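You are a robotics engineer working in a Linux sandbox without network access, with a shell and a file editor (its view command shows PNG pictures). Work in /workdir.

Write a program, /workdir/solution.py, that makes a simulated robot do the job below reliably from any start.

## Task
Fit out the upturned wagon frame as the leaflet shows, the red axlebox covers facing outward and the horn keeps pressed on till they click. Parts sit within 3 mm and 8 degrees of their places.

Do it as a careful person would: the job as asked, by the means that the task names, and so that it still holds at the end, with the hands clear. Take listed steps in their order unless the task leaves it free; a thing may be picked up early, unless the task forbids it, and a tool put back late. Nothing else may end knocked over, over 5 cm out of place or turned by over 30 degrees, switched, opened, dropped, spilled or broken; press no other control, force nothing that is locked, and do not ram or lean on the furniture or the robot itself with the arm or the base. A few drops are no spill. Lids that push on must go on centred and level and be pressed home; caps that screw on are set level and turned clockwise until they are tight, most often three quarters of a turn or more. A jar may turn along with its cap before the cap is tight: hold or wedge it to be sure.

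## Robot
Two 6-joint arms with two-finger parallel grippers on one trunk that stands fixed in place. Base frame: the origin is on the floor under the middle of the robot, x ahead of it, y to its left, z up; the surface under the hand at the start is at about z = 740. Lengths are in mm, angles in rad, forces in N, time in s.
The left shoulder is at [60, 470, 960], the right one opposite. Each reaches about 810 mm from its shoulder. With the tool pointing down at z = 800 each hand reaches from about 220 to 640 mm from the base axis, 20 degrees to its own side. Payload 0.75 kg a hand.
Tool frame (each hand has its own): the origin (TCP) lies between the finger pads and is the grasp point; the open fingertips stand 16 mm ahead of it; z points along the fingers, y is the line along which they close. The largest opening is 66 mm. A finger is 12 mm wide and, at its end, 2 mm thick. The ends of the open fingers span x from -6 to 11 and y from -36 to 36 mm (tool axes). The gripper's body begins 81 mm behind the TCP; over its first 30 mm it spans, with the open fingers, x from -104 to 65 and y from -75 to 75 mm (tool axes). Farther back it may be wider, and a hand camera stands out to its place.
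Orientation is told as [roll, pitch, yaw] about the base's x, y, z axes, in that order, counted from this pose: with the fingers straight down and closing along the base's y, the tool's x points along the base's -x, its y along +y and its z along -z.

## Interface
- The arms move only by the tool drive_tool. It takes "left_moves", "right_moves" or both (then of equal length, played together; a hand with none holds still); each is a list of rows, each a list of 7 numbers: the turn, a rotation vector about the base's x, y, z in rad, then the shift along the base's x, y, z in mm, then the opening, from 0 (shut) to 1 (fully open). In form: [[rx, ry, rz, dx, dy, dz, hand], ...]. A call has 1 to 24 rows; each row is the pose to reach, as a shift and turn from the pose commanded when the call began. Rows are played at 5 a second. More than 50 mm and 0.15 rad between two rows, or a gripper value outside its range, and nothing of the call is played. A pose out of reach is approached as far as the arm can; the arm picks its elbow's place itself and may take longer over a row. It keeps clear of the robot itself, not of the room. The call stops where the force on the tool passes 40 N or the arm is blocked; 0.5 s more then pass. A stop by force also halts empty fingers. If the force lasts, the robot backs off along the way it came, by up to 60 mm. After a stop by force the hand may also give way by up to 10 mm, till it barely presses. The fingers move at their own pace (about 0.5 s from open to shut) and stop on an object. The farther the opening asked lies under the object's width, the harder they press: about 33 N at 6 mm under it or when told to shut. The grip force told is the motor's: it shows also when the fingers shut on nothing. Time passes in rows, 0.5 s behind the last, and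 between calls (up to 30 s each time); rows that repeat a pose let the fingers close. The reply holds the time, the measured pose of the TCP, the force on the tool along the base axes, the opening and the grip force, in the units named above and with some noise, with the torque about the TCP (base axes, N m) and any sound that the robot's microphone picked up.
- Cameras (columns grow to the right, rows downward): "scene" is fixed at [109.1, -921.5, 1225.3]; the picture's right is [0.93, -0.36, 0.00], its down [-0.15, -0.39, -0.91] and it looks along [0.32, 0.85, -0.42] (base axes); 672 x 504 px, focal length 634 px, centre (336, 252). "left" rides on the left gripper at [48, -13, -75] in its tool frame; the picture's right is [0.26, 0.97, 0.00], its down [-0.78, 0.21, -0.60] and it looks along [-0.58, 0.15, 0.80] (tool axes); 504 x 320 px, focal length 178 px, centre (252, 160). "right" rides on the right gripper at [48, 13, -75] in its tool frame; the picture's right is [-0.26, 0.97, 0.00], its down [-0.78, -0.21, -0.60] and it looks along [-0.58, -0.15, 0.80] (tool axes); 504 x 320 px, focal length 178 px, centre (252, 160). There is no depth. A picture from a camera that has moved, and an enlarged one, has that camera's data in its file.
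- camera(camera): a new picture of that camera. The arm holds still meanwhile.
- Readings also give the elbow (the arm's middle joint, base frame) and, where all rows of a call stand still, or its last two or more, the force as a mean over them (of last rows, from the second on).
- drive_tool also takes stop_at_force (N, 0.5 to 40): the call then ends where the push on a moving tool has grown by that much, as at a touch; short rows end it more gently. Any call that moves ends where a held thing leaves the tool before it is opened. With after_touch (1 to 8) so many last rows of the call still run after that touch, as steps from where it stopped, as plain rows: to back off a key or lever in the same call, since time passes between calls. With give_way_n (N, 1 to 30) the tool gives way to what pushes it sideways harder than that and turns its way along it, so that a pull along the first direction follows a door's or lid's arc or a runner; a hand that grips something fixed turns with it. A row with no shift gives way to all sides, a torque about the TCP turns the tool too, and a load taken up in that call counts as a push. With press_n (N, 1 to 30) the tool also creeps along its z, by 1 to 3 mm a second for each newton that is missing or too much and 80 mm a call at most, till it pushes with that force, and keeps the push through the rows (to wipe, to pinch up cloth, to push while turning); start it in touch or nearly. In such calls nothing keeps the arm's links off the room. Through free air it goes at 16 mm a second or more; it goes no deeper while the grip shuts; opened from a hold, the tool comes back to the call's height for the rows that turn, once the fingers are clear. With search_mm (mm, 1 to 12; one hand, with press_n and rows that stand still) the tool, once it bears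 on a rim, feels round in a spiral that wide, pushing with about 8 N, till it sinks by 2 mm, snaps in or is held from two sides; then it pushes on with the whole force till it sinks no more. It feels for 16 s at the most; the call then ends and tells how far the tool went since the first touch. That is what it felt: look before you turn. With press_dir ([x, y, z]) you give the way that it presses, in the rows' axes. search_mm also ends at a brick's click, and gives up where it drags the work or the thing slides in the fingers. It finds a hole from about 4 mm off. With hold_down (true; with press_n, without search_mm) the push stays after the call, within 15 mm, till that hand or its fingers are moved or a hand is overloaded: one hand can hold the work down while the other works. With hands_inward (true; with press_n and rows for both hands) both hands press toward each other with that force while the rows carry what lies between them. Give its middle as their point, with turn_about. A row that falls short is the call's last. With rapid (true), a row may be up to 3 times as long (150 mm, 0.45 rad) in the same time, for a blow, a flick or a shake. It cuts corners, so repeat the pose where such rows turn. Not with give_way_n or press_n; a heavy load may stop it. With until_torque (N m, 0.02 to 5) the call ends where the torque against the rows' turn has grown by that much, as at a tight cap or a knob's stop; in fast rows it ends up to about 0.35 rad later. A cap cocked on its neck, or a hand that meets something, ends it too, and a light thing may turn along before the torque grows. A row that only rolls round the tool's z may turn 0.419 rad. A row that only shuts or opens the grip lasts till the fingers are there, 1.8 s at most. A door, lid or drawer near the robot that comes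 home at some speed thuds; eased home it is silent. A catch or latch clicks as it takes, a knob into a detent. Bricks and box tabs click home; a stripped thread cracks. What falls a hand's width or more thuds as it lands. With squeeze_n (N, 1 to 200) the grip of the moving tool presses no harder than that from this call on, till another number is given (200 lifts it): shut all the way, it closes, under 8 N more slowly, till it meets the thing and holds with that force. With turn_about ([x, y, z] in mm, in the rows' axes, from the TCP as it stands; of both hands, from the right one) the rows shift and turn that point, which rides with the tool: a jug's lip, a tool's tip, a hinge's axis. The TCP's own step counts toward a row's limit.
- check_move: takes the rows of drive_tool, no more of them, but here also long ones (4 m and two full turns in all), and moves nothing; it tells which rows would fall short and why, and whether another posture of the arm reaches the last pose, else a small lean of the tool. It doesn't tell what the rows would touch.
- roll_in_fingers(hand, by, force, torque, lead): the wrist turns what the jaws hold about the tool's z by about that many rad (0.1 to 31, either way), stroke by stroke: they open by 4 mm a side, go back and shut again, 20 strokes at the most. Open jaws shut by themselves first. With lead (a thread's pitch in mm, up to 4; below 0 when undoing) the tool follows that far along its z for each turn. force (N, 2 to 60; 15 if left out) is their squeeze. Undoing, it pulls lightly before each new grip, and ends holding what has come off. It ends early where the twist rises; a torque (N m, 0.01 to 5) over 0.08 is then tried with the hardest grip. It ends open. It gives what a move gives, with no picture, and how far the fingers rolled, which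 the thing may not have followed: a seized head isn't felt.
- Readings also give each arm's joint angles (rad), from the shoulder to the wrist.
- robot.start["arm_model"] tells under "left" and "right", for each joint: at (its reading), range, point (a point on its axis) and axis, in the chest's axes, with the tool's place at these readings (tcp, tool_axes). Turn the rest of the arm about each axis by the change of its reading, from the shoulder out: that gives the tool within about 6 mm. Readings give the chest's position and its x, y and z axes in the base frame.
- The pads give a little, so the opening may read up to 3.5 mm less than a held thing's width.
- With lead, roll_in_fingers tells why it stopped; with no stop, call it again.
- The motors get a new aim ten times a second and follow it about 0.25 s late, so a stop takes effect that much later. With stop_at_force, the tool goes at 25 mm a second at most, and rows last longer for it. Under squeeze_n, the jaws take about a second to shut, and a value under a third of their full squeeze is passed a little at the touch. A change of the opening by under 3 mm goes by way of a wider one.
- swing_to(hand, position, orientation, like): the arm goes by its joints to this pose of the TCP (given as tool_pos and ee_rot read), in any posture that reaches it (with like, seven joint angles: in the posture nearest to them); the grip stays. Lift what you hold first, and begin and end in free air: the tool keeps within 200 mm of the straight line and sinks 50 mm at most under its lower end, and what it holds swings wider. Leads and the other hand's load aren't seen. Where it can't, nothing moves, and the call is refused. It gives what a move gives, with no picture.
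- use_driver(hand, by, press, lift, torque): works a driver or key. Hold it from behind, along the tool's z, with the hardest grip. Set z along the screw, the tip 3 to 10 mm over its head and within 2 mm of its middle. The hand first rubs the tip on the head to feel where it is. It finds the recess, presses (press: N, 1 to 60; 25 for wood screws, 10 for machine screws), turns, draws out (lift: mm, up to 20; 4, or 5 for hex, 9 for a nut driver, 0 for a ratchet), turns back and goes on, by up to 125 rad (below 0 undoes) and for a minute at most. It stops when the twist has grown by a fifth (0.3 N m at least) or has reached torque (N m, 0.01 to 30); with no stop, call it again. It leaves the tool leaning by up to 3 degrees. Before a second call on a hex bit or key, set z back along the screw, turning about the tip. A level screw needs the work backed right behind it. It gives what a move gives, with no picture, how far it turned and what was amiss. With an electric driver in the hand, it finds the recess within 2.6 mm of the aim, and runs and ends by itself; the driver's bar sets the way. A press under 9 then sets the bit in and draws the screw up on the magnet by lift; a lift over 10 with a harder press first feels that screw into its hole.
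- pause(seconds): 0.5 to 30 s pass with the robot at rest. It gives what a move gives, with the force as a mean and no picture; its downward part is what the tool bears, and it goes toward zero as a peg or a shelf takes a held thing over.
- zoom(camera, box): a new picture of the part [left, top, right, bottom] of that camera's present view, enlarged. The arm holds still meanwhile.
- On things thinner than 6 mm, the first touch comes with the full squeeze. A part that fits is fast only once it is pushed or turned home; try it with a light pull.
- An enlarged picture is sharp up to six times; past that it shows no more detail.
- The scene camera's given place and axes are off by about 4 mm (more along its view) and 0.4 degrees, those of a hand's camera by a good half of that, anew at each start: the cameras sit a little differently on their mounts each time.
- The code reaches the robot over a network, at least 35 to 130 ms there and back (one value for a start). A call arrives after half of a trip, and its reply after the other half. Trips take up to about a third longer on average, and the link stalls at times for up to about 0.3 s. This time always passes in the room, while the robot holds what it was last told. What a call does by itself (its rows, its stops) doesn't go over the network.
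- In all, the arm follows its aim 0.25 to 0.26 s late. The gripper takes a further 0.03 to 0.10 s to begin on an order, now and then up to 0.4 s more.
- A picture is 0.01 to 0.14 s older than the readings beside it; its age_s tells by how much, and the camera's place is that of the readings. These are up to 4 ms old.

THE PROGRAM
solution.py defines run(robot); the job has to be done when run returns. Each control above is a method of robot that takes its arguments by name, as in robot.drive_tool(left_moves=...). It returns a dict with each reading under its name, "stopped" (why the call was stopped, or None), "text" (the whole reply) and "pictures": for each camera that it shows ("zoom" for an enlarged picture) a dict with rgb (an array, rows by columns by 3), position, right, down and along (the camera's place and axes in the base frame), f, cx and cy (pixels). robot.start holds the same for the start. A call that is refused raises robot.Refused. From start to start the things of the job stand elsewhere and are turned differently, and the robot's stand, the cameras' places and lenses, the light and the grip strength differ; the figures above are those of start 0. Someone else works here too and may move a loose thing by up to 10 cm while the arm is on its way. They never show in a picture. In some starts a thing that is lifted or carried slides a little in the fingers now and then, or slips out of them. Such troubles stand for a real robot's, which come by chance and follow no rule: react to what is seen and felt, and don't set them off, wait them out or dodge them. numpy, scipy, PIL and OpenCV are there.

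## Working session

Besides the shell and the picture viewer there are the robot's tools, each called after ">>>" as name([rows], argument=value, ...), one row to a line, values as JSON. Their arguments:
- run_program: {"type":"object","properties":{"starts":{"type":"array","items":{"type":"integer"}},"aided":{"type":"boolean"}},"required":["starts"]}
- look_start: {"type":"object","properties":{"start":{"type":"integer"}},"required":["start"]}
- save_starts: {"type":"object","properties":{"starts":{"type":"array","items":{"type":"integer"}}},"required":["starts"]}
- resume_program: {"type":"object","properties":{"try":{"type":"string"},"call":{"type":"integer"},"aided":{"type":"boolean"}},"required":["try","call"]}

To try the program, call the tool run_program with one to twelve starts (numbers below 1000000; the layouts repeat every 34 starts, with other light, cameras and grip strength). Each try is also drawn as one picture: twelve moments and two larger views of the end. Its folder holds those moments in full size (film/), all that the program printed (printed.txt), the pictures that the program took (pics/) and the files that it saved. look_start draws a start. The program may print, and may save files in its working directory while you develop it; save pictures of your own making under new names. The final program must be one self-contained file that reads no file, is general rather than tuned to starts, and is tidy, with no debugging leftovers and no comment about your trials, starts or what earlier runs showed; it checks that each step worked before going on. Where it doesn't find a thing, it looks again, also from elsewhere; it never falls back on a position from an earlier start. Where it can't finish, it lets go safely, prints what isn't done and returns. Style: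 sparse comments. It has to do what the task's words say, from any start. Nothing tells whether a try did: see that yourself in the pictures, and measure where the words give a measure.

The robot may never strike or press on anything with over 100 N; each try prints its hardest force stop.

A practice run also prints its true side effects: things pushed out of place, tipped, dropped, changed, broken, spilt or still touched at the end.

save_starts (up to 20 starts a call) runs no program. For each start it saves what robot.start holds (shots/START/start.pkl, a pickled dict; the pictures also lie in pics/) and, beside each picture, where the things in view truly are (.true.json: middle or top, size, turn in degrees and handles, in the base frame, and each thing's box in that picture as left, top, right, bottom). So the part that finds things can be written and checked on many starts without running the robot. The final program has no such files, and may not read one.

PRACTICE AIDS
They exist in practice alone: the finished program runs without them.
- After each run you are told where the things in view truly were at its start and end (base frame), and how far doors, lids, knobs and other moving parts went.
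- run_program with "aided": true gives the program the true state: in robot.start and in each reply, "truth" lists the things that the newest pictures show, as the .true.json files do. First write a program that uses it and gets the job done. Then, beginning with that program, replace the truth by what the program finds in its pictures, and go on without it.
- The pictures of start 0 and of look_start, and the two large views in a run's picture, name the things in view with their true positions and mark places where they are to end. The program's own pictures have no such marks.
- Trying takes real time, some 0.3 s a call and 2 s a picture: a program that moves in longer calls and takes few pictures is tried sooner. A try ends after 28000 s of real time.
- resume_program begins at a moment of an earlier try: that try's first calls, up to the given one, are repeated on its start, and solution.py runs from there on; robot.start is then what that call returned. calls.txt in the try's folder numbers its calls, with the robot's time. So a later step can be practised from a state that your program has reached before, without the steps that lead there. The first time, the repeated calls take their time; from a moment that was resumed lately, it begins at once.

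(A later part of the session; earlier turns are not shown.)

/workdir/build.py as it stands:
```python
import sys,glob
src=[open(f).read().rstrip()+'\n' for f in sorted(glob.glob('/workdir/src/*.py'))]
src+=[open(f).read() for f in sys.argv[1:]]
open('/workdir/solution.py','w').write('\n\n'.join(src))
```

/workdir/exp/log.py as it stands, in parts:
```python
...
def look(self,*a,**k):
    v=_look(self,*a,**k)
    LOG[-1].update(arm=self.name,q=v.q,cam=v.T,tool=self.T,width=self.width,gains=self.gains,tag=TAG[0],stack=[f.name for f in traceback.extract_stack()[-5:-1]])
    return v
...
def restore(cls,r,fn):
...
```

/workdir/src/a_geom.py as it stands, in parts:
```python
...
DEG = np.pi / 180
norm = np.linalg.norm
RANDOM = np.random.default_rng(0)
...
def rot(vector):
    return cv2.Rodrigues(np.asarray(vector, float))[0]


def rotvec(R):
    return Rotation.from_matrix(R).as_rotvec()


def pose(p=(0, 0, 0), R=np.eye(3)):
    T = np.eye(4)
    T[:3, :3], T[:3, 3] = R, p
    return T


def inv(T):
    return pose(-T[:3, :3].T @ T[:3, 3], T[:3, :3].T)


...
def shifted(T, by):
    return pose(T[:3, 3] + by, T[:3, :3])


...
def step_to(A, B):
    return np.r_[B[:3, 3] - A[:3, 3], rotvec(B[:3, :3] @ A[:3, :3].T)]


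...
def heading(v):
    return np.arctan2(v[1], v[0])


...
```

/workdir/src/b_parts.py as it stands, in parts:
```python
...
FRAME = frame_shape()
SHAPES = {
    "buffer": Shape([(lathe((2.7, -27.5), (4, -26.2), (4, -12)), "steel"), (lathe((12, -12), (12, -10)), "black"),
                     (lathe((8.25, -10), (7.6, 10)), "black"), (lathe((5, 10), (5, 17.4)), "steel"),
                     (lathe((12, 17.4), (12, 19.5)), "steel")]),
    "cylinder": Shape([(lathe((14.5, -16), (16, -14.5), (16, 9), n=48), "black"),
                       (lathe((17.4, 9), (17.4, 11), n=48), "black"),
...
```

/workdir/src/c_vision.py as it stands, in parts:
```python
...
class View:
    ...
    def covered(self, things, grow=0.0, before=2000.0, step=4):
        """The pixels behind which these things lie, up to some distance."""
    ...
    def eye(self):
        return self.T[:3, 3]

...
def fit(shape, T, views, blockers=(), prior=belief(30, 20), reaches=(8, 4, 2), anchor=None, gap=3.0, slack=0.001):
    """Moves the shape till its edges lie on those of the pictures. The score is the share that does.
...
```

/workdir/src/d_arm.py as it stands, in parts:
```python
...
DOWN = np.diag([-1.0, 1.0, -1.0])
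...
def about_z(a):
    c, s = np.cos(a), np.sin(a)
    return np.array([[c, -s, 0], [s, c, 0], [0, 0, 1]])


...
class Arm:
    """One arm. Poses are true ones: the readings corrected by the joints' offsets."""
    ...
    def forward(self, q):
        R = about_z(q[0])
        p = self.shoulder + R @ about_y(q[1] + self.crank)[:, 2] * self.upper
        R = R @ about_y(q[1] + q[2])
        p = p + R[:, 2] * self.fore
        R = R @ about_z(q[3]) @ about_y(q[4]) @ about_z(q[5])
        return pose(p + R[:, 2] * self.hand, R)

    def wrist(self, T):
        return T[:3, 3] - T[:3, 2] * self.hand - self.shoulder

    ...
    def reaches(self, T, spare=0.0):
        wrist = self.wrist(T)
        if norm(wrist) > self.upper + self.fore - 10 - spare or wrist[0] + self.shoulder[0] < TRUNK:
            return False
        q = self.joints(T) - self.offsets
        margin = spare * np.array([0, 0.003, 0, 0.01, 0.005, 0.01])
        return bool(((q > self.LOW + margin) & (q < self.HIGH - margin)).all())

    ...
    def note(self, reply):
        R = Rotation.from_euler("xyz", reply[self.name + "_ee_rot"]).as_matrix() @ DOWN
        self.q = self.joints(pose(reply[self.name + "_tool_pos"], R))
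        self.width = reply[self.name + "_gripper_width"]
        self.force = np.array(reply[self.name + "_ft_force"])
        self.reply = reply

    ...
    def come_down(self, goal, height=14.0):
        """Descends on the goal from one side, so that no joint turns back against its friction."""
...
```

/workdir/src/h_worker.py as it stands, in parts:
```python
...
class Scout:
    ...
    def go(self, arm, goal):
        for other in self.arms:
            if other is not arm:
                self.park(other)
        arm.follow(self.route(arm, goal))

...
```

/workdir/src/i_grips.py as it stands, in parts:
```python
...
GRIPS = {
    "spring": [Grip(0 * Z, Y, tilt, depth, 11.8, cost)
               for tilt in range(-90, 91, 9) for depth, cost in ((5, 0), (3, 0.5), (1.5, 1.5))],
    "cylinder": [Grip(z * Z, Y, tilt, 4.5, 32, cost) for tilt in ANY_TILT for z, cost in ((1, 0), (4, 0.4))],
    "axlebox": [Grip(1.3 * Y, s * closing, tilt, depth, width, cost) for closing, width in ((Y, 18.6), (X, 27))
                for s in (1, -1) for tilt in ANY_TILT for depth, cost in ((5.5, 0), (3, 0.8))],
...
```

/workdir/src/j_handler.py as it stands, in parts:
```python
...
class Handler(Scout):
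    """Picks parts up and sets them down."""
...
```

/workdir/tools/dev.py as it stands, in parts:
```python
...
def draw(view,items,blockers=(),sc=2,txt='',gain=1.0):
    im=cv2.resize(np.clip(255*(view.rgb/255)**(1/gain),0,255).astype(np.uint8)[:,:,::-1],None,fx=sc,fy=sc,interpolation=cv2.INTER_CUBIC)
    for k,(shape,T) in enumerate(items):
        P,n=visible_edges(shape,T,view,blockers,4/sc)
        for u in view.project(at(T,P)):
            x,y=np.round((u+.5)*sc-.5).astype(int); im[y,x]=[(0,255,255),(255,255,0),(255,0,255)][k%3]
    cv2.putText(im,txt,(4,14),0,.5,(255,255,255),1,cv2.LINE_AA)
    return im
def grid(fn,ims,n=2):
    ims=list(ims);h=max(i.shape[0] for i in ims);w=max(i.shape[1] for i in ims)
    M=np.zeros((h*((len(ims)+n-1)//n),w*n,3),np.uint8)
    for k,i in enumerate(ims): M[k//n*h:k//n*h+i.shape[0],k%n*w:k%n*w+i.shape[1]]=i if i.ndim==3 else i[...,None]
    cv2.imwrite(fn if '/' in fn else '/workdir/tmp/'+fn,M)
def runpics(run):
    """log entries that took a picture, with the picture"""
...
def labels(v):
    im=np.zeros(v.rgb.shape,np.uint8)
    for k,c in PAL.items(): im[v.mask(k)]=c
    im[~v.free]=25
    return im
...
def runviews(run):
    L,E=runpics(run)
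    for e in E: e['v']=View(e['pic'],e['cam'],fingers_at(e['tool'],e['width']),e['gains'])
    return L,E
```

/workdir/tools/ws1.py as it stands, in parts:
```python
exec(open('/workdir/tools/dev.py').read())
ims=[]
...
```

>>> resume_program(try="019_start9", call=186, aided=true)

```text
start 9: the program crashed; ended at 303 s after 68 calls; force stops 0; side effects: wg spring3 is still touched; wg spring3 does not stay where it was left; picture: runs/020_start9/film.png
truly, at the start (base frame, mm): wagon frame middle [454.0, -66.0, 774.0], turned -85.0 degrees; axle spring middle [523.0, -253.0, 749.0], turned -1.0 degrees; axlebox middle [370.0, -495.0, 750.0], turned 1.0 degrees; buffer middle [403.0, 329.0, 762.0], turned 0.0 degrees; axle spring middle [572.0, -371.0, 759.0], turned 169.0 degrees; axlebox middle [613.0, -238.0, 750.0], turned -114.0 degrees; buffer middle [404.0, 234.0, 762.0], turned 0.0 degrees; axle spring middle [459.0, -334.0, 759.0], turned 148.0 degrees; axlebox middle [743.0, -314.0, 750.0], turned 136.0 degrees; buffer middle [461.0, 344.0, 762.0], turned -180.0 degrees; axle spring middle [385.0, -359.0, 759.0], turned -126.0 degrees; axlebox middle [674.0, -227.0, 750.0], turned 74.0 degrees; buffer middle [462.0, 249.0, 762.0], turned -180.0 degrees; wheelset middle [588.0, 338.0, 781.0], turned -90.0 degrees; wheelset middle [588.0, 238.0, 781.0], turned -90.0 degrees; brake cylinder middle [624.0, -453.0, 771.0], turned 103.0 degrees
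truly, at the end (base frame, mm): wagon frame middle [454.0, -66.0, 774.0], turned -85.0 degrees; axle spring middle [523.0, -253.0, 749.0], turned -1.0 degrees; axlebox middle [370.0, -495.0, 750.0], turned 1.0 degrees; buffer middle [403.0, 329.0, 762.0], turned 0.0 degrees; axle spring middle [572.0, -371.0, 759.0], turned 169.0 degrees; axlebox middle [613.0, -238.0, 750.0], turned -114.0 degrees; buffer middle [404.0, 234.0, 762.0], turned 0.0 degrees; axle spring middle [459.0, -334.0, 759.0], turned 148.0 degrees; axlebox middle [743.0, -314.0, 750.0], turned 136.0 degrees; buffer middle [461.0, 344.0, 762.0], turned -180.0 degrees; axle spring middle [394.0, -134.0, 792.0], turned -37.0 degrees; axlebox middle [674.0, -227.0, 750.0], turned 74.0 degrees; buffer middle [462.0, 249.0, 762.0], turned -180.0 degrees; wheelset middle [588.0, 338.0, 781.0], turned -90.0 degrees; wheelset middle [588.0, 238.0, 781.0], turned -90.0 degrees; brake cylinder middle [454.0, -66.0, 767.0], turned -174.0 degrees
cylinder [0.2] 0.0s tilts 9 9 46.0 46
189 228s before pick 0.71 [-0.2 3.0 -0.5] 1.08
196 235s at pick [-0.7 -0.2 -1.7] [0.1 0.4 0.1]
197 237s width 31.20 32 25.40
199 238s in hand 0.66 [0.5 0.0 -0.3] [-0.6 0.1 -0.2]
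203 249s frame 0.87 [-1.0 0.8 0.2] [0.0 -0.1 -0.1]
203 249s in hand 0.70 [0.1 -0.0 -0.1] [-0.0 0.2 0.2]
215 259s frame 0.85 [-0.1 0.3 0.4] [0.0 -0.1 0.0]
215 259s in hand 0.68 [0.1 0.1 -0.1] [0.0 -0.2 0.1]
215 259s lined up [0.7 -0.6 -11.8] [0.5 -0.5 -0.0]
222 265s frame 0.86 [0.1 -0.2 0.3] [0.0 -0.1 0.0]
222 265s in hand 0.69 [-0.0 -0.0 0.1] [-0.0 0.1 0.3]
222 265s lined up [1.4 -0.9 -11.5] [0.1 -0.4 -0.1]
229 270s frame 0.79 [-0.3 -0.1 -0.1] [0.0 -0.3 0.0]
229 270s in hand 0.71 [-0.0 -0.0 0.0] [-0.0 0.0 0.2]
229 270s lined up [0.7 -0.7 -11.0] [-0.0 -0.4 -0.0]
    [ 0.5 -0.8  8.1] 3.7     [ 0.8 -0.7  4.2] 3.5     [ 0.7 -0.7  1.4] 4.8     [ 0.9 -0.6  1.3] 9.0     [ 1.3 -0.   1.2] 13.1     [1.4 0.1 1.1] 18.1 
236 278s in hand 0.65 [-0.1 -0.1 0.2] [0.3 -0.4 0.1]
  TRUE [454.0, -66.0, 774.0] -85.0 [('brake cylinder', [0.0, 0.0, 28.0], 0, [747.0, 789.0])]
  TRUE [454.0, -66.0, 774.0] -85.0 [('brake cylinder', [0.0, 0.0, 27.0], 0, [746.0, 788.0])]
spring [0. 0. 0. 0.] 0.1s tilts 1 0 25.8 25.8
241 287s before pick 0.86 [-1.5 -0.4 2.4] 2.56
248 295s at pick [-1.0 -0.0 0.3] [-0.2 0.3 0.2]
249 296s width 10.80 11.80 25.40
251 298s in hand 0.84 [-0.1 -0.0 0.2] [-0.1 -3.1 0.0]
254 303s frame 0.80 [1.7 0.4 -0.3] [-0.1 0.2 0.0]
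254 303s in hand -0.50 [0.0 0.0 0.0] [0.0 0.0 -0.0]
cpu 4
Traceback (most recent call last):
  File "solution.py", line 1629, in run
    try: main(R_[0])
         ~~~~^^^^^^^
  File "solution.py", line 1659, in main
    goal=J.line_up(A,place,plan.put.T,ENTRY[kind]+3)
  File "solution.py", line 1581, in line_up
    goal = self.aim(arm, place, planned)
  File "solution.py", line 1576, in aim
    self.check_load(arm, views[1])
    ~~~~~~~~~~~~~~~^^^^^^^^^^^^^^^
  File "solution.py", line 1552, in check_load
    raise Trouble(f"the {load.kind} is not seen in the fingers")
<run_path>.Trouble: the spring is not seen in the fingers
```

```bash
cd /workdir && cat > tools/pm.py <<'E'
# pm.py RUN cols i j k ... : pictures by call number (a-b ranges), 'z' prefix = zooms only
exec(open('/workdir/tools/dev.py').read())
run=sys.argv[1]; L,E=runpics(run); ims=[]
for a in sys.argv[3:]:
    z=a[0]=='z'; a=a.lstrip('z'); lo,hi=(map(int,a.split('-')) if '-' in a else (int(a),)*2)
    for e in E:
        if lo<=e['n']<=hi and (not z or e['name']=='zoom'):
            im=(255*(e['pic']['rgb'][:,:,::-1]/255)**.8).astype(np.uint8).copy(); cv2.putText(im,str(e['n']),(4,14),0,.5,(255,255,255),1,cv2.LINE_AA); ims.append(im)
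grid('a.png',ims,int(sys.argv[2]))
E
ls runs/020_start9/pics | head -30 | tr '\n' ' '; python tools/pm.py 020_start9 3 z189-203 z238-254 253
```

```text
219_zoom.json 219_zoom.png 229_zoom.json 229_zoom.png 233_right.json 233_right.png 234_zoom.json 234_zoom.png 246_right.json 246_right.png 247_zoom.json 247_zoom.png 254_right.json 254_right.png 255_zoom.json 255_zoom.png 261_right.json 261_right.png 262_zoom.json 262_zoom.png 269_zoom.json 269_zoom.png 273_zoom.json 273_zoom.png 275_zoom.json 275_zoom.png 286_zoom.json 286_zoom.png 288_right.json 288_right.png 
```

View /workdir/tmp/a.png

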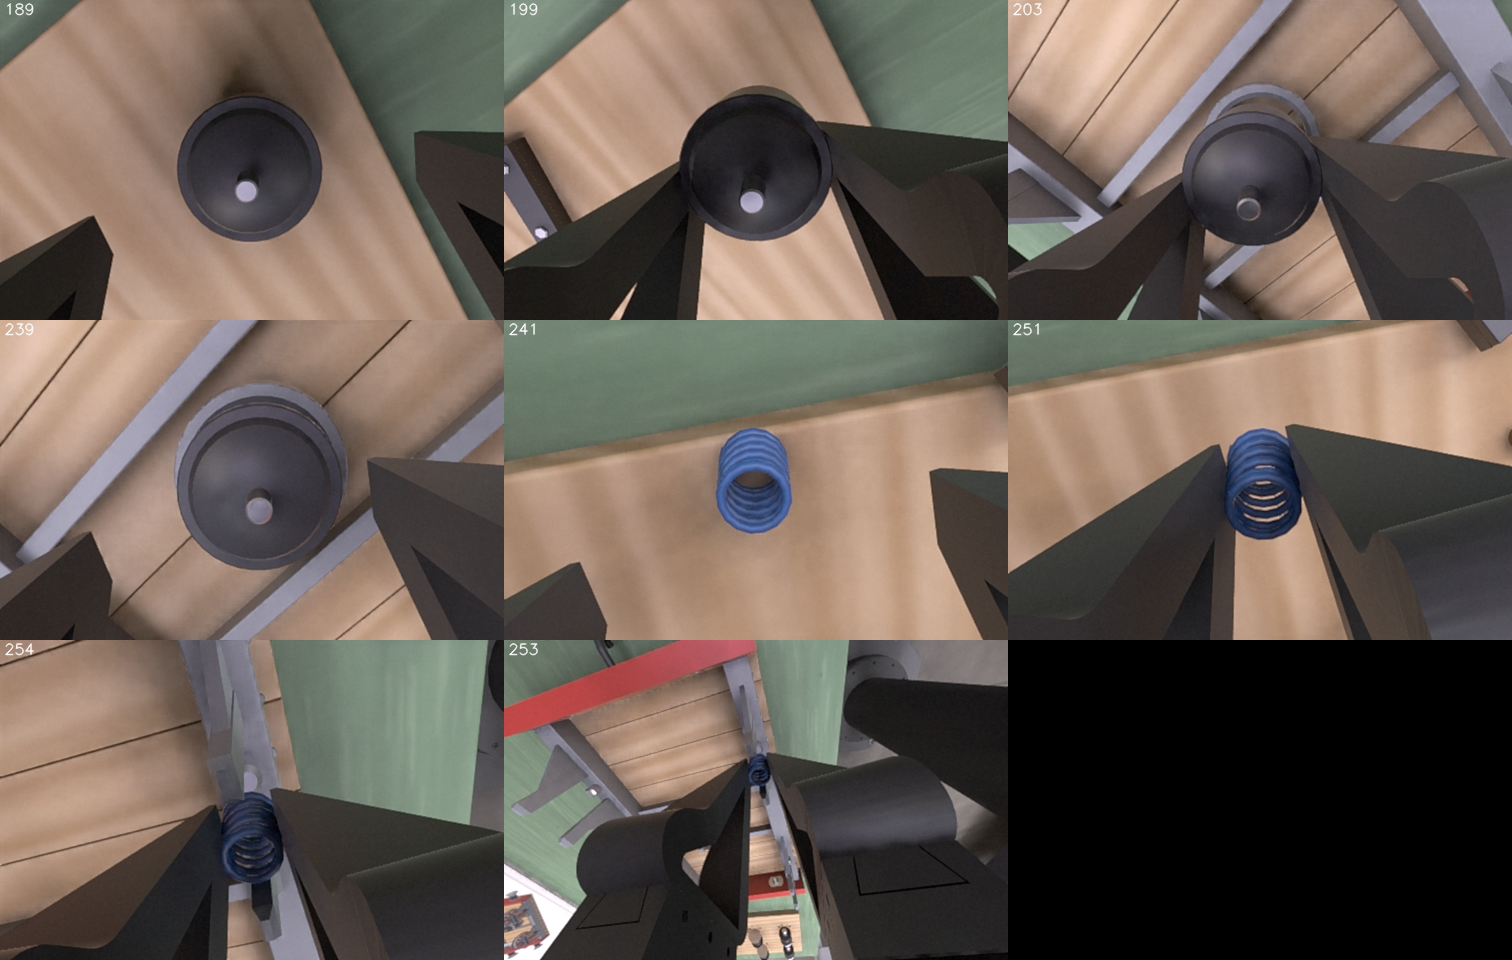

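```bash
cd /workdir && export OMP_NUM_THREADS=1 && python - <<'E'
exec(open('/workdir/tools/dev.py').read())
L,E=runviews('020_start9'); S=pickle.load(open('runs/019_start9/S.pkl','rb')); ims=[]
for e in E:
    if e['n'] in(251,254):
        v=e['v']; F=fit(FRAME,S['bench']['frame'],[x['v'] for x in E if x['n'] in (253,254)]).T
        T=e['tool']@inv(GRIPS['spring'][30].T)
        l=labels(v); l[v.covered([(FRAME,F)],.5,before=norm(T[:3,3]-v.eye))]=(255,0,255)
        ims+=[draw(v,[(SHAPES['spring'],T),(FRAME,F)],sc=2,gain=1.5)[160:640,300:750],cv2.resize(l,None,fx=2,fy=2)[160:640,300:750]]
grid('a.png',ims,4)
print(S['arms'][0]['hand'],S['arms'][0]['upper'],S['arms'][0]['fore'])
E
```

```text
199.73174509826924 305.80359710114595 300.0815555811453
```

View /workdir/tmp/a.png

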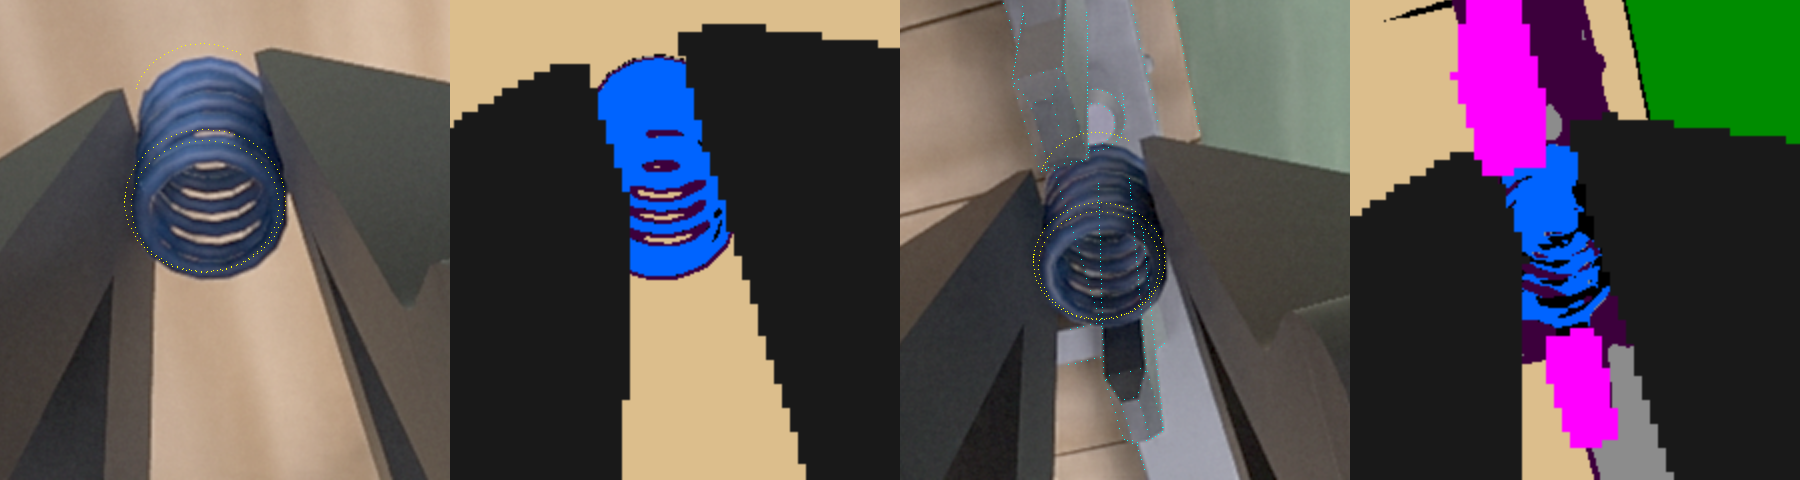

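```bash
cd /workdir && export OMP_NUM_THREADS=1 && cat > tools/steps.py <<'E'
# steps.py RUN STATE arm a b : tool positions (radial,tangential,z) relative to call b
exec(open('/workdir/tools/dev.py').read())
run,st,arm=sys.argv[1:4]; a,b=map(int,sys.argv[4:6])
L=pickle.load(open(f'runs/{run}/log.pkl','rb')); S=pickle.load(open(f'runs/{st}.pkl','rb'))
A=Arm.__new__(Arm); A.__dict__.update(S['arms'][arm=='right']); out=[]
for l in L:
    if a<=l['n']<=b:
        if 'q' in l: A.q=l['q']
        else: A.note(l['last'])
        out.append((l,A.T,A.q.copy()))
T0=out[-1][1]; R=about_z(heading(A.wrist(T0))); print('wrist',A.wrist(T0)@R)
for l,T,q in out:
    m=l['args'].get(arm+'_moves'); s=step_to(T0,T)
    print(l['n'],l['name'][:4],(s[:3]@R).round(1),(s[3:]@R/DEG).round(1),((q-out[-1][2])*1e3).round().astype(int),*((len(m),(np.array(m[-1][3:6])@R).round(1)) if m else ()))
E
python tools/steps.py 020_start9 019_start9/S right 208 229
```

```text
wrist [526.57   0.    19.95]
208 driv [ 0.6 -2.3  1.1] [-0.1  0.3 -0.1] [ -4   3 -11  -2  12   0] 1 [-0.   0.  -2.7]
209 driv [ 0.2 -1.  10.3] [0.  0.7 0.2] [ -2 -10 -21  -1  42  -2] 6 [ 0.  -0.  10.3]
210 driv [ 0.2 -0.8  8.8] [-0.   0.6  0.1] [ -1  -8 -18  -2  36   0] 1 [-0.  -0.  -2.3]
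211 driv [ 0.1 -1.1  7.1] [-0.1  0.6  0. ] [ -2  -5 -17  -3  34   2] 1 [-0.  -0.  -2.5]
212 driv [ 0.  -1.3  4.4] [-0.1  0.6  0. ] [ -2  -1 -15  -2  26   0] 1 [-0.  -0.  -2.9]
213 driv [ 0.2 -1.6  1.3] [-0.1  0.6  0. ] [ -3   5 -15  -2  21  -1] 1 [-0.  -0.  -3.1]
214 came [0.3 0.  1.2] [-0.   0.5  0. ] [  0   5 -14  -2  18   2]
215 zoom [0.3 0.  1.2] [-0.   0.5  0. ] [  0   5 -14  -2  19   2]
216 driv [ 0.1  0.7 11. ] [0.1 0.2 0.1] [  1 -16  -9   1  29   0] 6 [ 0.   0.4 10.9]
217 driv [-0.6 -0.1  8.6] [0.1 0.3 0.1] [ -1 -14  -6   0  25  -1] 1 [-0.  -0.7 -2.4]
218 driv [-1.1 -0.7  5.3] [0.  0.5 0.1] [-2 -7 -6  0 22 -3] 1 [-0.  -0.2 -2.4]
219 driv [-0.4 -0.9  4.8] [0.1 0.3 0. ] [-2 -6 -6  1 18 -1] 1 [ 0.  0. -2.]
220 driv [-0.3 -0.8  0.9] [ 0.1  0.2 -0. ] [-2  0 -3  2  7 -3] 1 [-0.   0.  -3.5]
221 came [0.  0.4 0.9] [0.1 0.2 0.1] [ 0  1 -5  2  8 -1]
222 zoom [-0.   0.4  0.8] [0.1 0.2 0.1] [ 0  1 -5  2  8 -1]
223 driv [ 2.1 -0.2 11.8] [-0.1  0.   0.1] [  0 -13 -18  -3  32   2] 6 [ 0.   0.8 10.3]
224 driv [ 0.4 -1.5  8.6] [0.  0.1 0.1] [ -3 -13  -7   1  21  -4] 1 [-0.8 -0.3 -2.6]
225 driv [ 0.9 -1.2  7.5] [-0.  -0.1  0.1] [ -2 -11  -6  -1  16  -2] 1 [-0.   0.  -2.4]
226 driv [ 0.6 -1.3  2.7] [-0.1  0.  -0. ] [-2 -2 -5 -2  8  0] 1 [-0.1  0.  -3.1]
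227 driv [ 0.4 -1.4  0.8] [-0.1  0.  -0. ] [-2  0 -3 -1  3 -1] 1 [-0.  -0.  -1.4]
228 came [0.  0.  0.2] [ 0. -0.  0.] [0 0 0 0 0 0]
229 zoom [0. 0. 0.] [0. 0. 0.] [0 0 0 0 0 0]
```

```bash
cd /workdir && export OMP_NUM_THREADS=1 && python - <<'E'
exec(open('/workdir/tools/dev.py').read())
for run,st in (('019_start9','019_start9'),('020_start9','019_start9'),('019_start0','019_start0'),('019_start15','019_start15')):
  L=pickle.load(open(f'runs/{run}/log.pkl','rb')); S=pickle.load(open(f'runs/{st}/S.pkl','rb'))
  for k,arm in enumerate(('left','right')):
    A=Arm.__new__(Arm); A.__dict__.update(S['arms'][k]); D=[]
    for l in L:
        if l.get('arm')==arm:
            A.note(l['last']); s=step_to(np.eye(4),inv(A.forward(A.q))@A.forward(l['q'])); D.append(np.r_[s[:3],s[3:]/DEG])
    if D: print(run,arm,len(D),np.mean(D,0),np.std(D,0))
print([ (k) for k in [l for l in L if l['name']=='zoom'][0]['rep']])
E
```

```text
019_start9 left 46 [-0.35 -0.43 -0.38 -0.01  0.05  0.  ] [0.62 0.51 0.42 0.1  0.12 0.07]
019_start9 right 62 [-0.32 -0.48  0.08  0.05  0.04 -0.03] [0.74 0.77 0.36 0.08 0.1  0.08]
020_start9 right 16 [ 0.13 -1.09  0.31  0.03  0.06 -0.01] [0.63 0.52 0.31 0.04 0.05 0.03]
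019_start0 left 46 [-0.07  0.06 -0.04 -0.02  0.01  0.06] [0.5  0.57 0.35 0.08 0.07 0.09]
019_start0 right 60 [-0.22  0.01  0.08  0.03  0.05 -0.01] [0.75 0.54 0.37 0.08 0.11 0.07]
019_start15 left 46 [-0.36 -0.1   0.1   0.04 -0.04  0.02] [0.5  0.41 0.31 0.06 0.06 0.09]
019_start15 right 63 [-0.11 -0.14 -0.07  0.04 -0.02 -0.04] [0.61 0.58 0.29 0.08 0.09 0.06]
['stopped', 'text', '2.50 times; it has an f, cx and cy of its own', 'truth']
```

```bash
cd /workdir && cat > exp/e13.py <<'E'
def main(r):
    J=restore(Handler,r,'019_start9/S'); B=J.bench; A=J.arms[1]
    for p,yaw in (((454,-66,860),.7),((400,-300,860),-.5)):
        goal=pose(p,about_z(yaw)@DOWN); J.go(A,shifted(goal,20*Z)); R=about_z(heading(A.wrist(goal)))
        show=lambda t:print(t,((A.T-goal)[:3,3]@R).round(1),end=' ')
        for k in range(3):
            A.come_down(goal,12); show('d'); A.look(); show('c'); A.note(r.pause(seconds=.5)); show('p'); A.look(); show('c'); A.note(r.pause(seconds=3)); show('p'); A.look(); show('c'); print()
E
python build.py exp/log.py exp/e13.py
```

```text
(no output)
```

>>> resume_program(try="019_start9", call=186)

```text
start 9: the program ran to its end; ended at 288 s after 62 calls; force stops 0; side effects: none; picture: runs/021_start9/film.png
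truly, at the start (base frame, mm): wagon frame middle [454.0, -66.0, 774.0], turned -85.0 degrees; axle spring middle [523.0, -253.0, 749.0], turned -1.0 degrees; axlebox middle [370.0, -495.0, 750.0], turned 1.0 degrees; buffer middle [403.0, 329.0, 762.0], turned 0.0 degrees; axle spring middle [572.0, -371.0, 759.0], turned 169.0 degrees; axlebox middle [613.0, -238.0, 750.0], turned -114.0 degrees; buffer middle [404.0, 234.0, 762.0], turned 0.0 degrees; axle spring middle [459.0, -334.0, 759.0], turned 148.0 degrees; axlebox middle [743.0, -314.0, 750.0], turned 136.0 degrees; buffer middle [461.0, 344.0, 762.0], turned -180.0 degrees; axle spring middle [385.0, -359.0, 759.0], turned -126.0 degrees; axlebox middle [674.0, -227.0, 750.0], turned 74.0 degrees; buffer middle [462.0, 249.0, 762.0], turned -180.0 degrees; wheelset middle [588.0, 338.0, 781.0], turned -90.0 degrees; wheelset middle [588.0, 238.0, 781.0], turned -90.0 degrees; brake cylinder middle [624.0, -453.0, 771.0], turned 103.0 degrees
truly, at the end (base frame, mm): wagon frame middle [454.0, -66.0, 774.0], turned -85.0 degrees; axle spring middle [523.0, -253.0, 749.0], turned -1.0 degrees; axlebox middle [370.0, -495.0, 750.0], turned 1.0 degrees; buffer middle [403.0, 329.0, 762.0], turned 0.0 degrees; axle spring middle [572.0, -371.0, 759.0], turned 169.0 degrees; axlebox middle [613.0, -238.0, 750.0], turned -114.0 degrees; buffer middle [404.0, 234.0, 762.0], turned 0.0 degrees; axle spring middle [459.0, -334.0, 759.0], turned 148.0 degrees; axlebox middle [743.0, -314.0, 750.0], turned 136.0 degrees; axle spring middle [385.0, -359.0, 759.0], turned -126.0 degrees; axlebox middle [674.0, -227.0, 750.0], turned 74.0 degrees; buffer middle [462.0, 249.0, 762.0], turned -180.0 degrees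; wheelset middle [588.0, 338.0, 781.0], turned -90.0 degrees; wheelset middle [588.0, 238.0, 781.0], turned -90.0 degrees; brake cylinder middle [624.0, -453.0, 771.0], turned 103.0 degrees; horn keep middle [636.0, -291.0, 756.0], turned 161.0 degrees
d [1.  0.2 1.5] c [ 2.  -0.2  1.6] p [0.9 0.2 1.1] c [ 1.8 -0.2  1.2] p [ 0.7 -0.   0. ] c [ 1.3 -0.2  0.2] 
d [-0.1  0.5 -1.2] c [ 1.1  0.3 -1.3] p [-0.2  0.4 -1.6] c [ 1.   0.2 -1.6] p [-0.5  0.3 -2.5] c [ 0.4  0.  -2.6] 
d [-0.2 -0.7  0.2] c [ 0.8 -0.9  0.1] p [-0.3 -0.8 -0.1] c [ 0.7 -1.  -0.1] p [-0.8 -1.  -0.6] c [ 0.2 -1.1 -0.5] 
d [ 0.2  0.3 -0.1] c [ 0.1  0.  -0.3] p [-0.   0.4 -0.4] c [-0.2  0.  -0.5] p [-0.6  0.2 -1.1] c [-0.5  0.  -1. ] 
d [-1.7  0.2 -0.6] c [-1.7  0.2 -0.4] p [-1.9  0.1 -0.8] c [-1.8  0.3 -0.7] p [-2.2  0.2 -1.5] c [-2.4  0.4 -1.6] 
d [ 1.1 -0.6 -0.9] c [ 0.9 -0.6 -0.9] p [ 0.8 -0.6 -1.2] c [ 0.7 -0.5 -1.1] p [ 0.4 -0.8 -1.8] c [ 0.2 -0.6 -1.8] 
cpu 2
```

```bash
cd /workdir && export OMP_NUM_THREADS=1 && python - <<'E'
exec(open('/workdir/tools/dev.py').read())
for runs,st in ((('019_start9','020_start9','021_start9'),'019_start9'),(('019_start0',),'019_start0'),(('019_start15',),'019_start15')):
  L=sum([pickle.load(open(f'runs/{run}/log.pkl','rb')) for run in runs],[]); S=pickle.load(open(f'runs/{st}/S.pkl','rb'))
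  for k,arm in enumerate(('left','right')):
    A=Arm.__new__(Arm); A.__dict__.update(S['arms'][k]); D=[];M=[];Q=[];E=[];E2=[]
    for l in L:
        if l.get('arm')==arm:
            A.note(l['last']); T=A.forward(A.q); D.append((A.forward(l['q'])-T)[:3,3]); M.append(np.c_[np.eye(3),T[:3,:3]])
            qj=np.array(l['last'][arm+'_joint angles'])[[0,1,3,4,5,6]]; E.append((T-A.forward(qj))[:3,3]); E2.append((A.forward(l['q'])-A.forward(qj))[:3,3])
    M=np.vstack(M)
    for nm,D in(('cam-read',D),('read-fk',E),('cam-fk',E2)):
        D=np.ravel(D); x=np.linalg.solve(M.T@M+.05*np.eye(6),M.T@D); print(st,arm,nm,x,(D-M@x).reshape(-1,3).std(0),D.reshape(-1,3).std(0))
E
```

```text
019_start9 left cam-read [-0.9   0.23  0.29 -0.97 -0.42  0.05] [0.44 0.3  0.41] [0.76 0.48 0.44]
019_start9 left read-fk [-102.05 -536.48  340.45  -44.39  102.41  360.99] [ 69.78 290.93  27.93] [  0.19 325.56   0.37]
019_start9 left cam-fk [-102.95 -536.25  340.74  -45.37  101.99  361.04] [ 69.79 290.88  27.96] [  0.78 325.52   0.66]
019_start9 right cam-read [-0.13  0.86  1.5  -0.33 -0.81  1.53] [0.31 0.29 0.27] [0.72 0.67 0.37]
019_start9 right read-fk [ 0.03 -0.05  0.1  -0.13  0.01  0.12] [0.24 0.26 0.33] [0.25 0.28 0.34]
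019_start9 right cam-fk [-0.1   0.82  1.61 -0.46 -0.8   1.65] [0.33 0.39 0.42] [0.74 0.75 0.49]
019_start0 left cam-read [-0.89 -0.16  0.01 -0.75  0.08  0.01] [0.38 0.31 0.33] [0.47 0.49 0.36]
019_start0 left read-fk [ -75.28 -516.87  -74.58 -118.82   57.24  -78.51] [ 56.93 274.29  33.96] [  0.25 296.24   0.3 ]
019_start0 left cam-fk [ -76.16 -517.03  -74.58 -119.56   57.32  -78.49] [ 56.92 274.26  34.  ] [  0.59 296.36   0.5 ]
019_start0 right cam-read [-0.3   0.63  1.68 -0.45 -0.59  1.61] [0.51 0.26 0.29] [0.68 0.56 0.34]
019_start0 right read-fk [ 0.19  0.07  0.17  0.06 -0.16  0.06] [0.24 0.27 0.31] [0.25 0.28 0.31]
019_start0 right cam-fk [-0.1   0.7   1.86 -0.39 -0.75  1.67] [0.55 0.29 0.38] [0.75 0.62 0.4 ]
019_start15 left cam-read [-0.79  0.37  0.11 -0.93 -0.48  0.28] [0.32 0.24 0.3 ] [0.54 0.52 0.3 ]
019_start15 left read-fk [ -90.15 -429.6  -207.09 -136.29   26.09 -210.89] [ 52.84 244.35  34.94] [  0.24 271.68   0.36]
019_start15 left cam-fk [ -90.94 -429.24 -206.98 -137.22   25.6  -210.61] [ 52.87 244.36  34.98] [  0.57 271.86   0.41]
019_start15 right cam-read [-0.07  0.82  1.06  0.15 -0.59  0.89] [0.31 0.26 0.2 ] [0.52 0.44 0.26]
019_start15 right read-fk [-0.02 -0.03  0.04 -0.18 -0.02  0.14] [0.28 0.29 0.4 ] [0.29 0.3  0.41]
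019_start15 right cam-fk [-0.09  0.78  1.09 -0.03 -0.6   1.03] [0.38 0.35 0.47] [0.56 0.5  0.52]
```

```bash
cd /workdir && cat > exp/e14.py <<'E'
def main(r):
    J=Handler(r)
    for A in J.arms:
        n=0
        while n<16:
            T=pose(RANDOM.uniform((300,0,930),(560,500,1030))*[1,A.side,1],rot(RANDOM.normal(size=3)*[.3,.3,0])@about_z(RANDOM.uniform(-2.5,2.5))@DOWN)
            if A.reaches(T,20): J.go(A,T); A.note(r.pause(seconds=1.5)); A.look(); n+=1
E
python build.py exp/log.py exp/e14.py
```

```text
(no output)
```

>>> run_program(starts=[9], aided=true)

```text
start 9: the program ran to its end; ended at 226 s after 108 calls; force stops 0; side effects: none; picture: runs/022_start9/film.png
truly, at the start (base frame, mm): wagon frame middle [454.0, -66.0, 774.0], turned -85.0 degrees; axle spring middle [523.0, -253.0, 749.0], turned -1.0 degrees; axlebox middle [370.0, -495.0, 750.0], turned 1.0 degrees; buffer middle [403.0, 329.0, 762.0], turned 0.0 degrees; axle spring middle [572.0, -371.0, 759.0], turned 169.0 degrees; axlebox middle [613.0, -238.0, 750.0], turned -114.0 degrees; buffer middle [404.0, 234.0, 762.0], turned 0.0 degrees; axle spring middle [459.0, -334.0, 759.0], turned 148.0 degrees; axlebox middle [743.0, -314.0, 750.0], turned 136.0 degrees; buffer middle [461.0, 344.0, 762.0], turned -180.0 degrees; axle spring middle [385.0, -359.0, 759.0], turned -126.0 degrees; axlebox middle [674.0, -227.0, 750.0], turned 74.0 degrees; buffer middle [462.0, 249.0, 762.0], turned -180.0 degrees; wheelset middle [588.0, 338.0, 781.0], turned -90.0 degrees; wheelset middle [588.0, 238.0, 781.0], turned -90.0 degrees; brake cylinder middle [624.0, -453.0, 771.0], turned 103.0 degrees
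truly, at the end (base frame, mm): wagon frame middle [454.0, -66.0, 774.0], turned -85.0 degrees; axle spring middle [523.0, -253.0, 749.0], turned -1.0 degrees; axlebox middle [370.0, -495.0, 750.0], turned 1.0 degrees; buffer middle [403.0, 329.0, 762.0], turned 0.0 degrees; axle spring middle [572.0, -371.0, 759.0], turned 169.0 degrees; axlebox middle [613.0, -238.0, 750.0], turned -114.0 degrees; buffer middle [404.0, 234.0, 762.0], turned 0.0 degrees; axle spring middle [459.0, -334.0, 759.0], turned 148.0 degrees; axlebox middle [743.0, -314.0, 750.0], turned 136.0 degrees; buffer middle [461.0, 344.0, 762.0], turned -180.0 degrees; axle spring middle [385.0, -359.0, 759.0], turned -126.0 degrees; axlebox middle [674.0, -227.0, 750.0], turned 74.0 degrees; buffer middle [462.0, 249.0, 762.0], turned -180.0 degrees; wheelset middle [588.0, 338.0, 781.0], turned -90.0 degrees; wheelset middle [588.0, 238.0, 781.0], turned -90.0 degrees; brake cylinder middle [624.0, -453.0, 771.0], turned 103.0 degrees
cpu 2
```

```bash
cd /workdir && export OMP_NUM_THREADS=1 && python - <<'E'
exec(open('/workdir/tools/dev.py').read())
L=pickle.load(open(f'runs/022_start9/log.pkl','rb')); S=pickle.load(open(f'runs/019_start9/S.pkl','rb'))
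for k,arm in enumerate(('left','right')):
    A=Arm.__new__(Arm); A.__dict__.update(S['arms'][k]); D=[];M=[];Q=[]
    for l in L:
        if l.get('arm')==arm:
            A.note(l['last']); T=A.forward(A.q); D.append((A.forward(l['q'])-T)[:3,3]); M.append(np.c_[np.eye(3),T[:3,:3]]); Q.append(rotvec(A.forward(l['q'])[:3,:3]@T[:3,:3].T)/DEG)
    M=np.vstack(M); D=np.ravel(D); x=np.linalg.solve(M.T@M+.01*np.eye(6),M.T@D); print(arm,x,(D-M@x).reshape(-1,3).std(0),D.reshape(-1,3).std(0),np.mean(Q,0),np.std(Q,0))
print(L[0]['rep']['chest position'])
E
```

```text
left [-1.04  0.19 -0.05 -1.14 -0.3  -0.26] [0.15 0.13 0.14] [0.75 0.85 0.36] [-0.02 -0.   -0.02] [0.04 0.03 0.03]
right [-0.04  0.85  1.08 -0.33 -0.82  1.03] [0.12 0.1  0.13] [0.67 0.66 0.27] [-0.01 -0.02  0.01] [0.04 0.04 0.03]
[-0.0, 0.0, 960.0]
```

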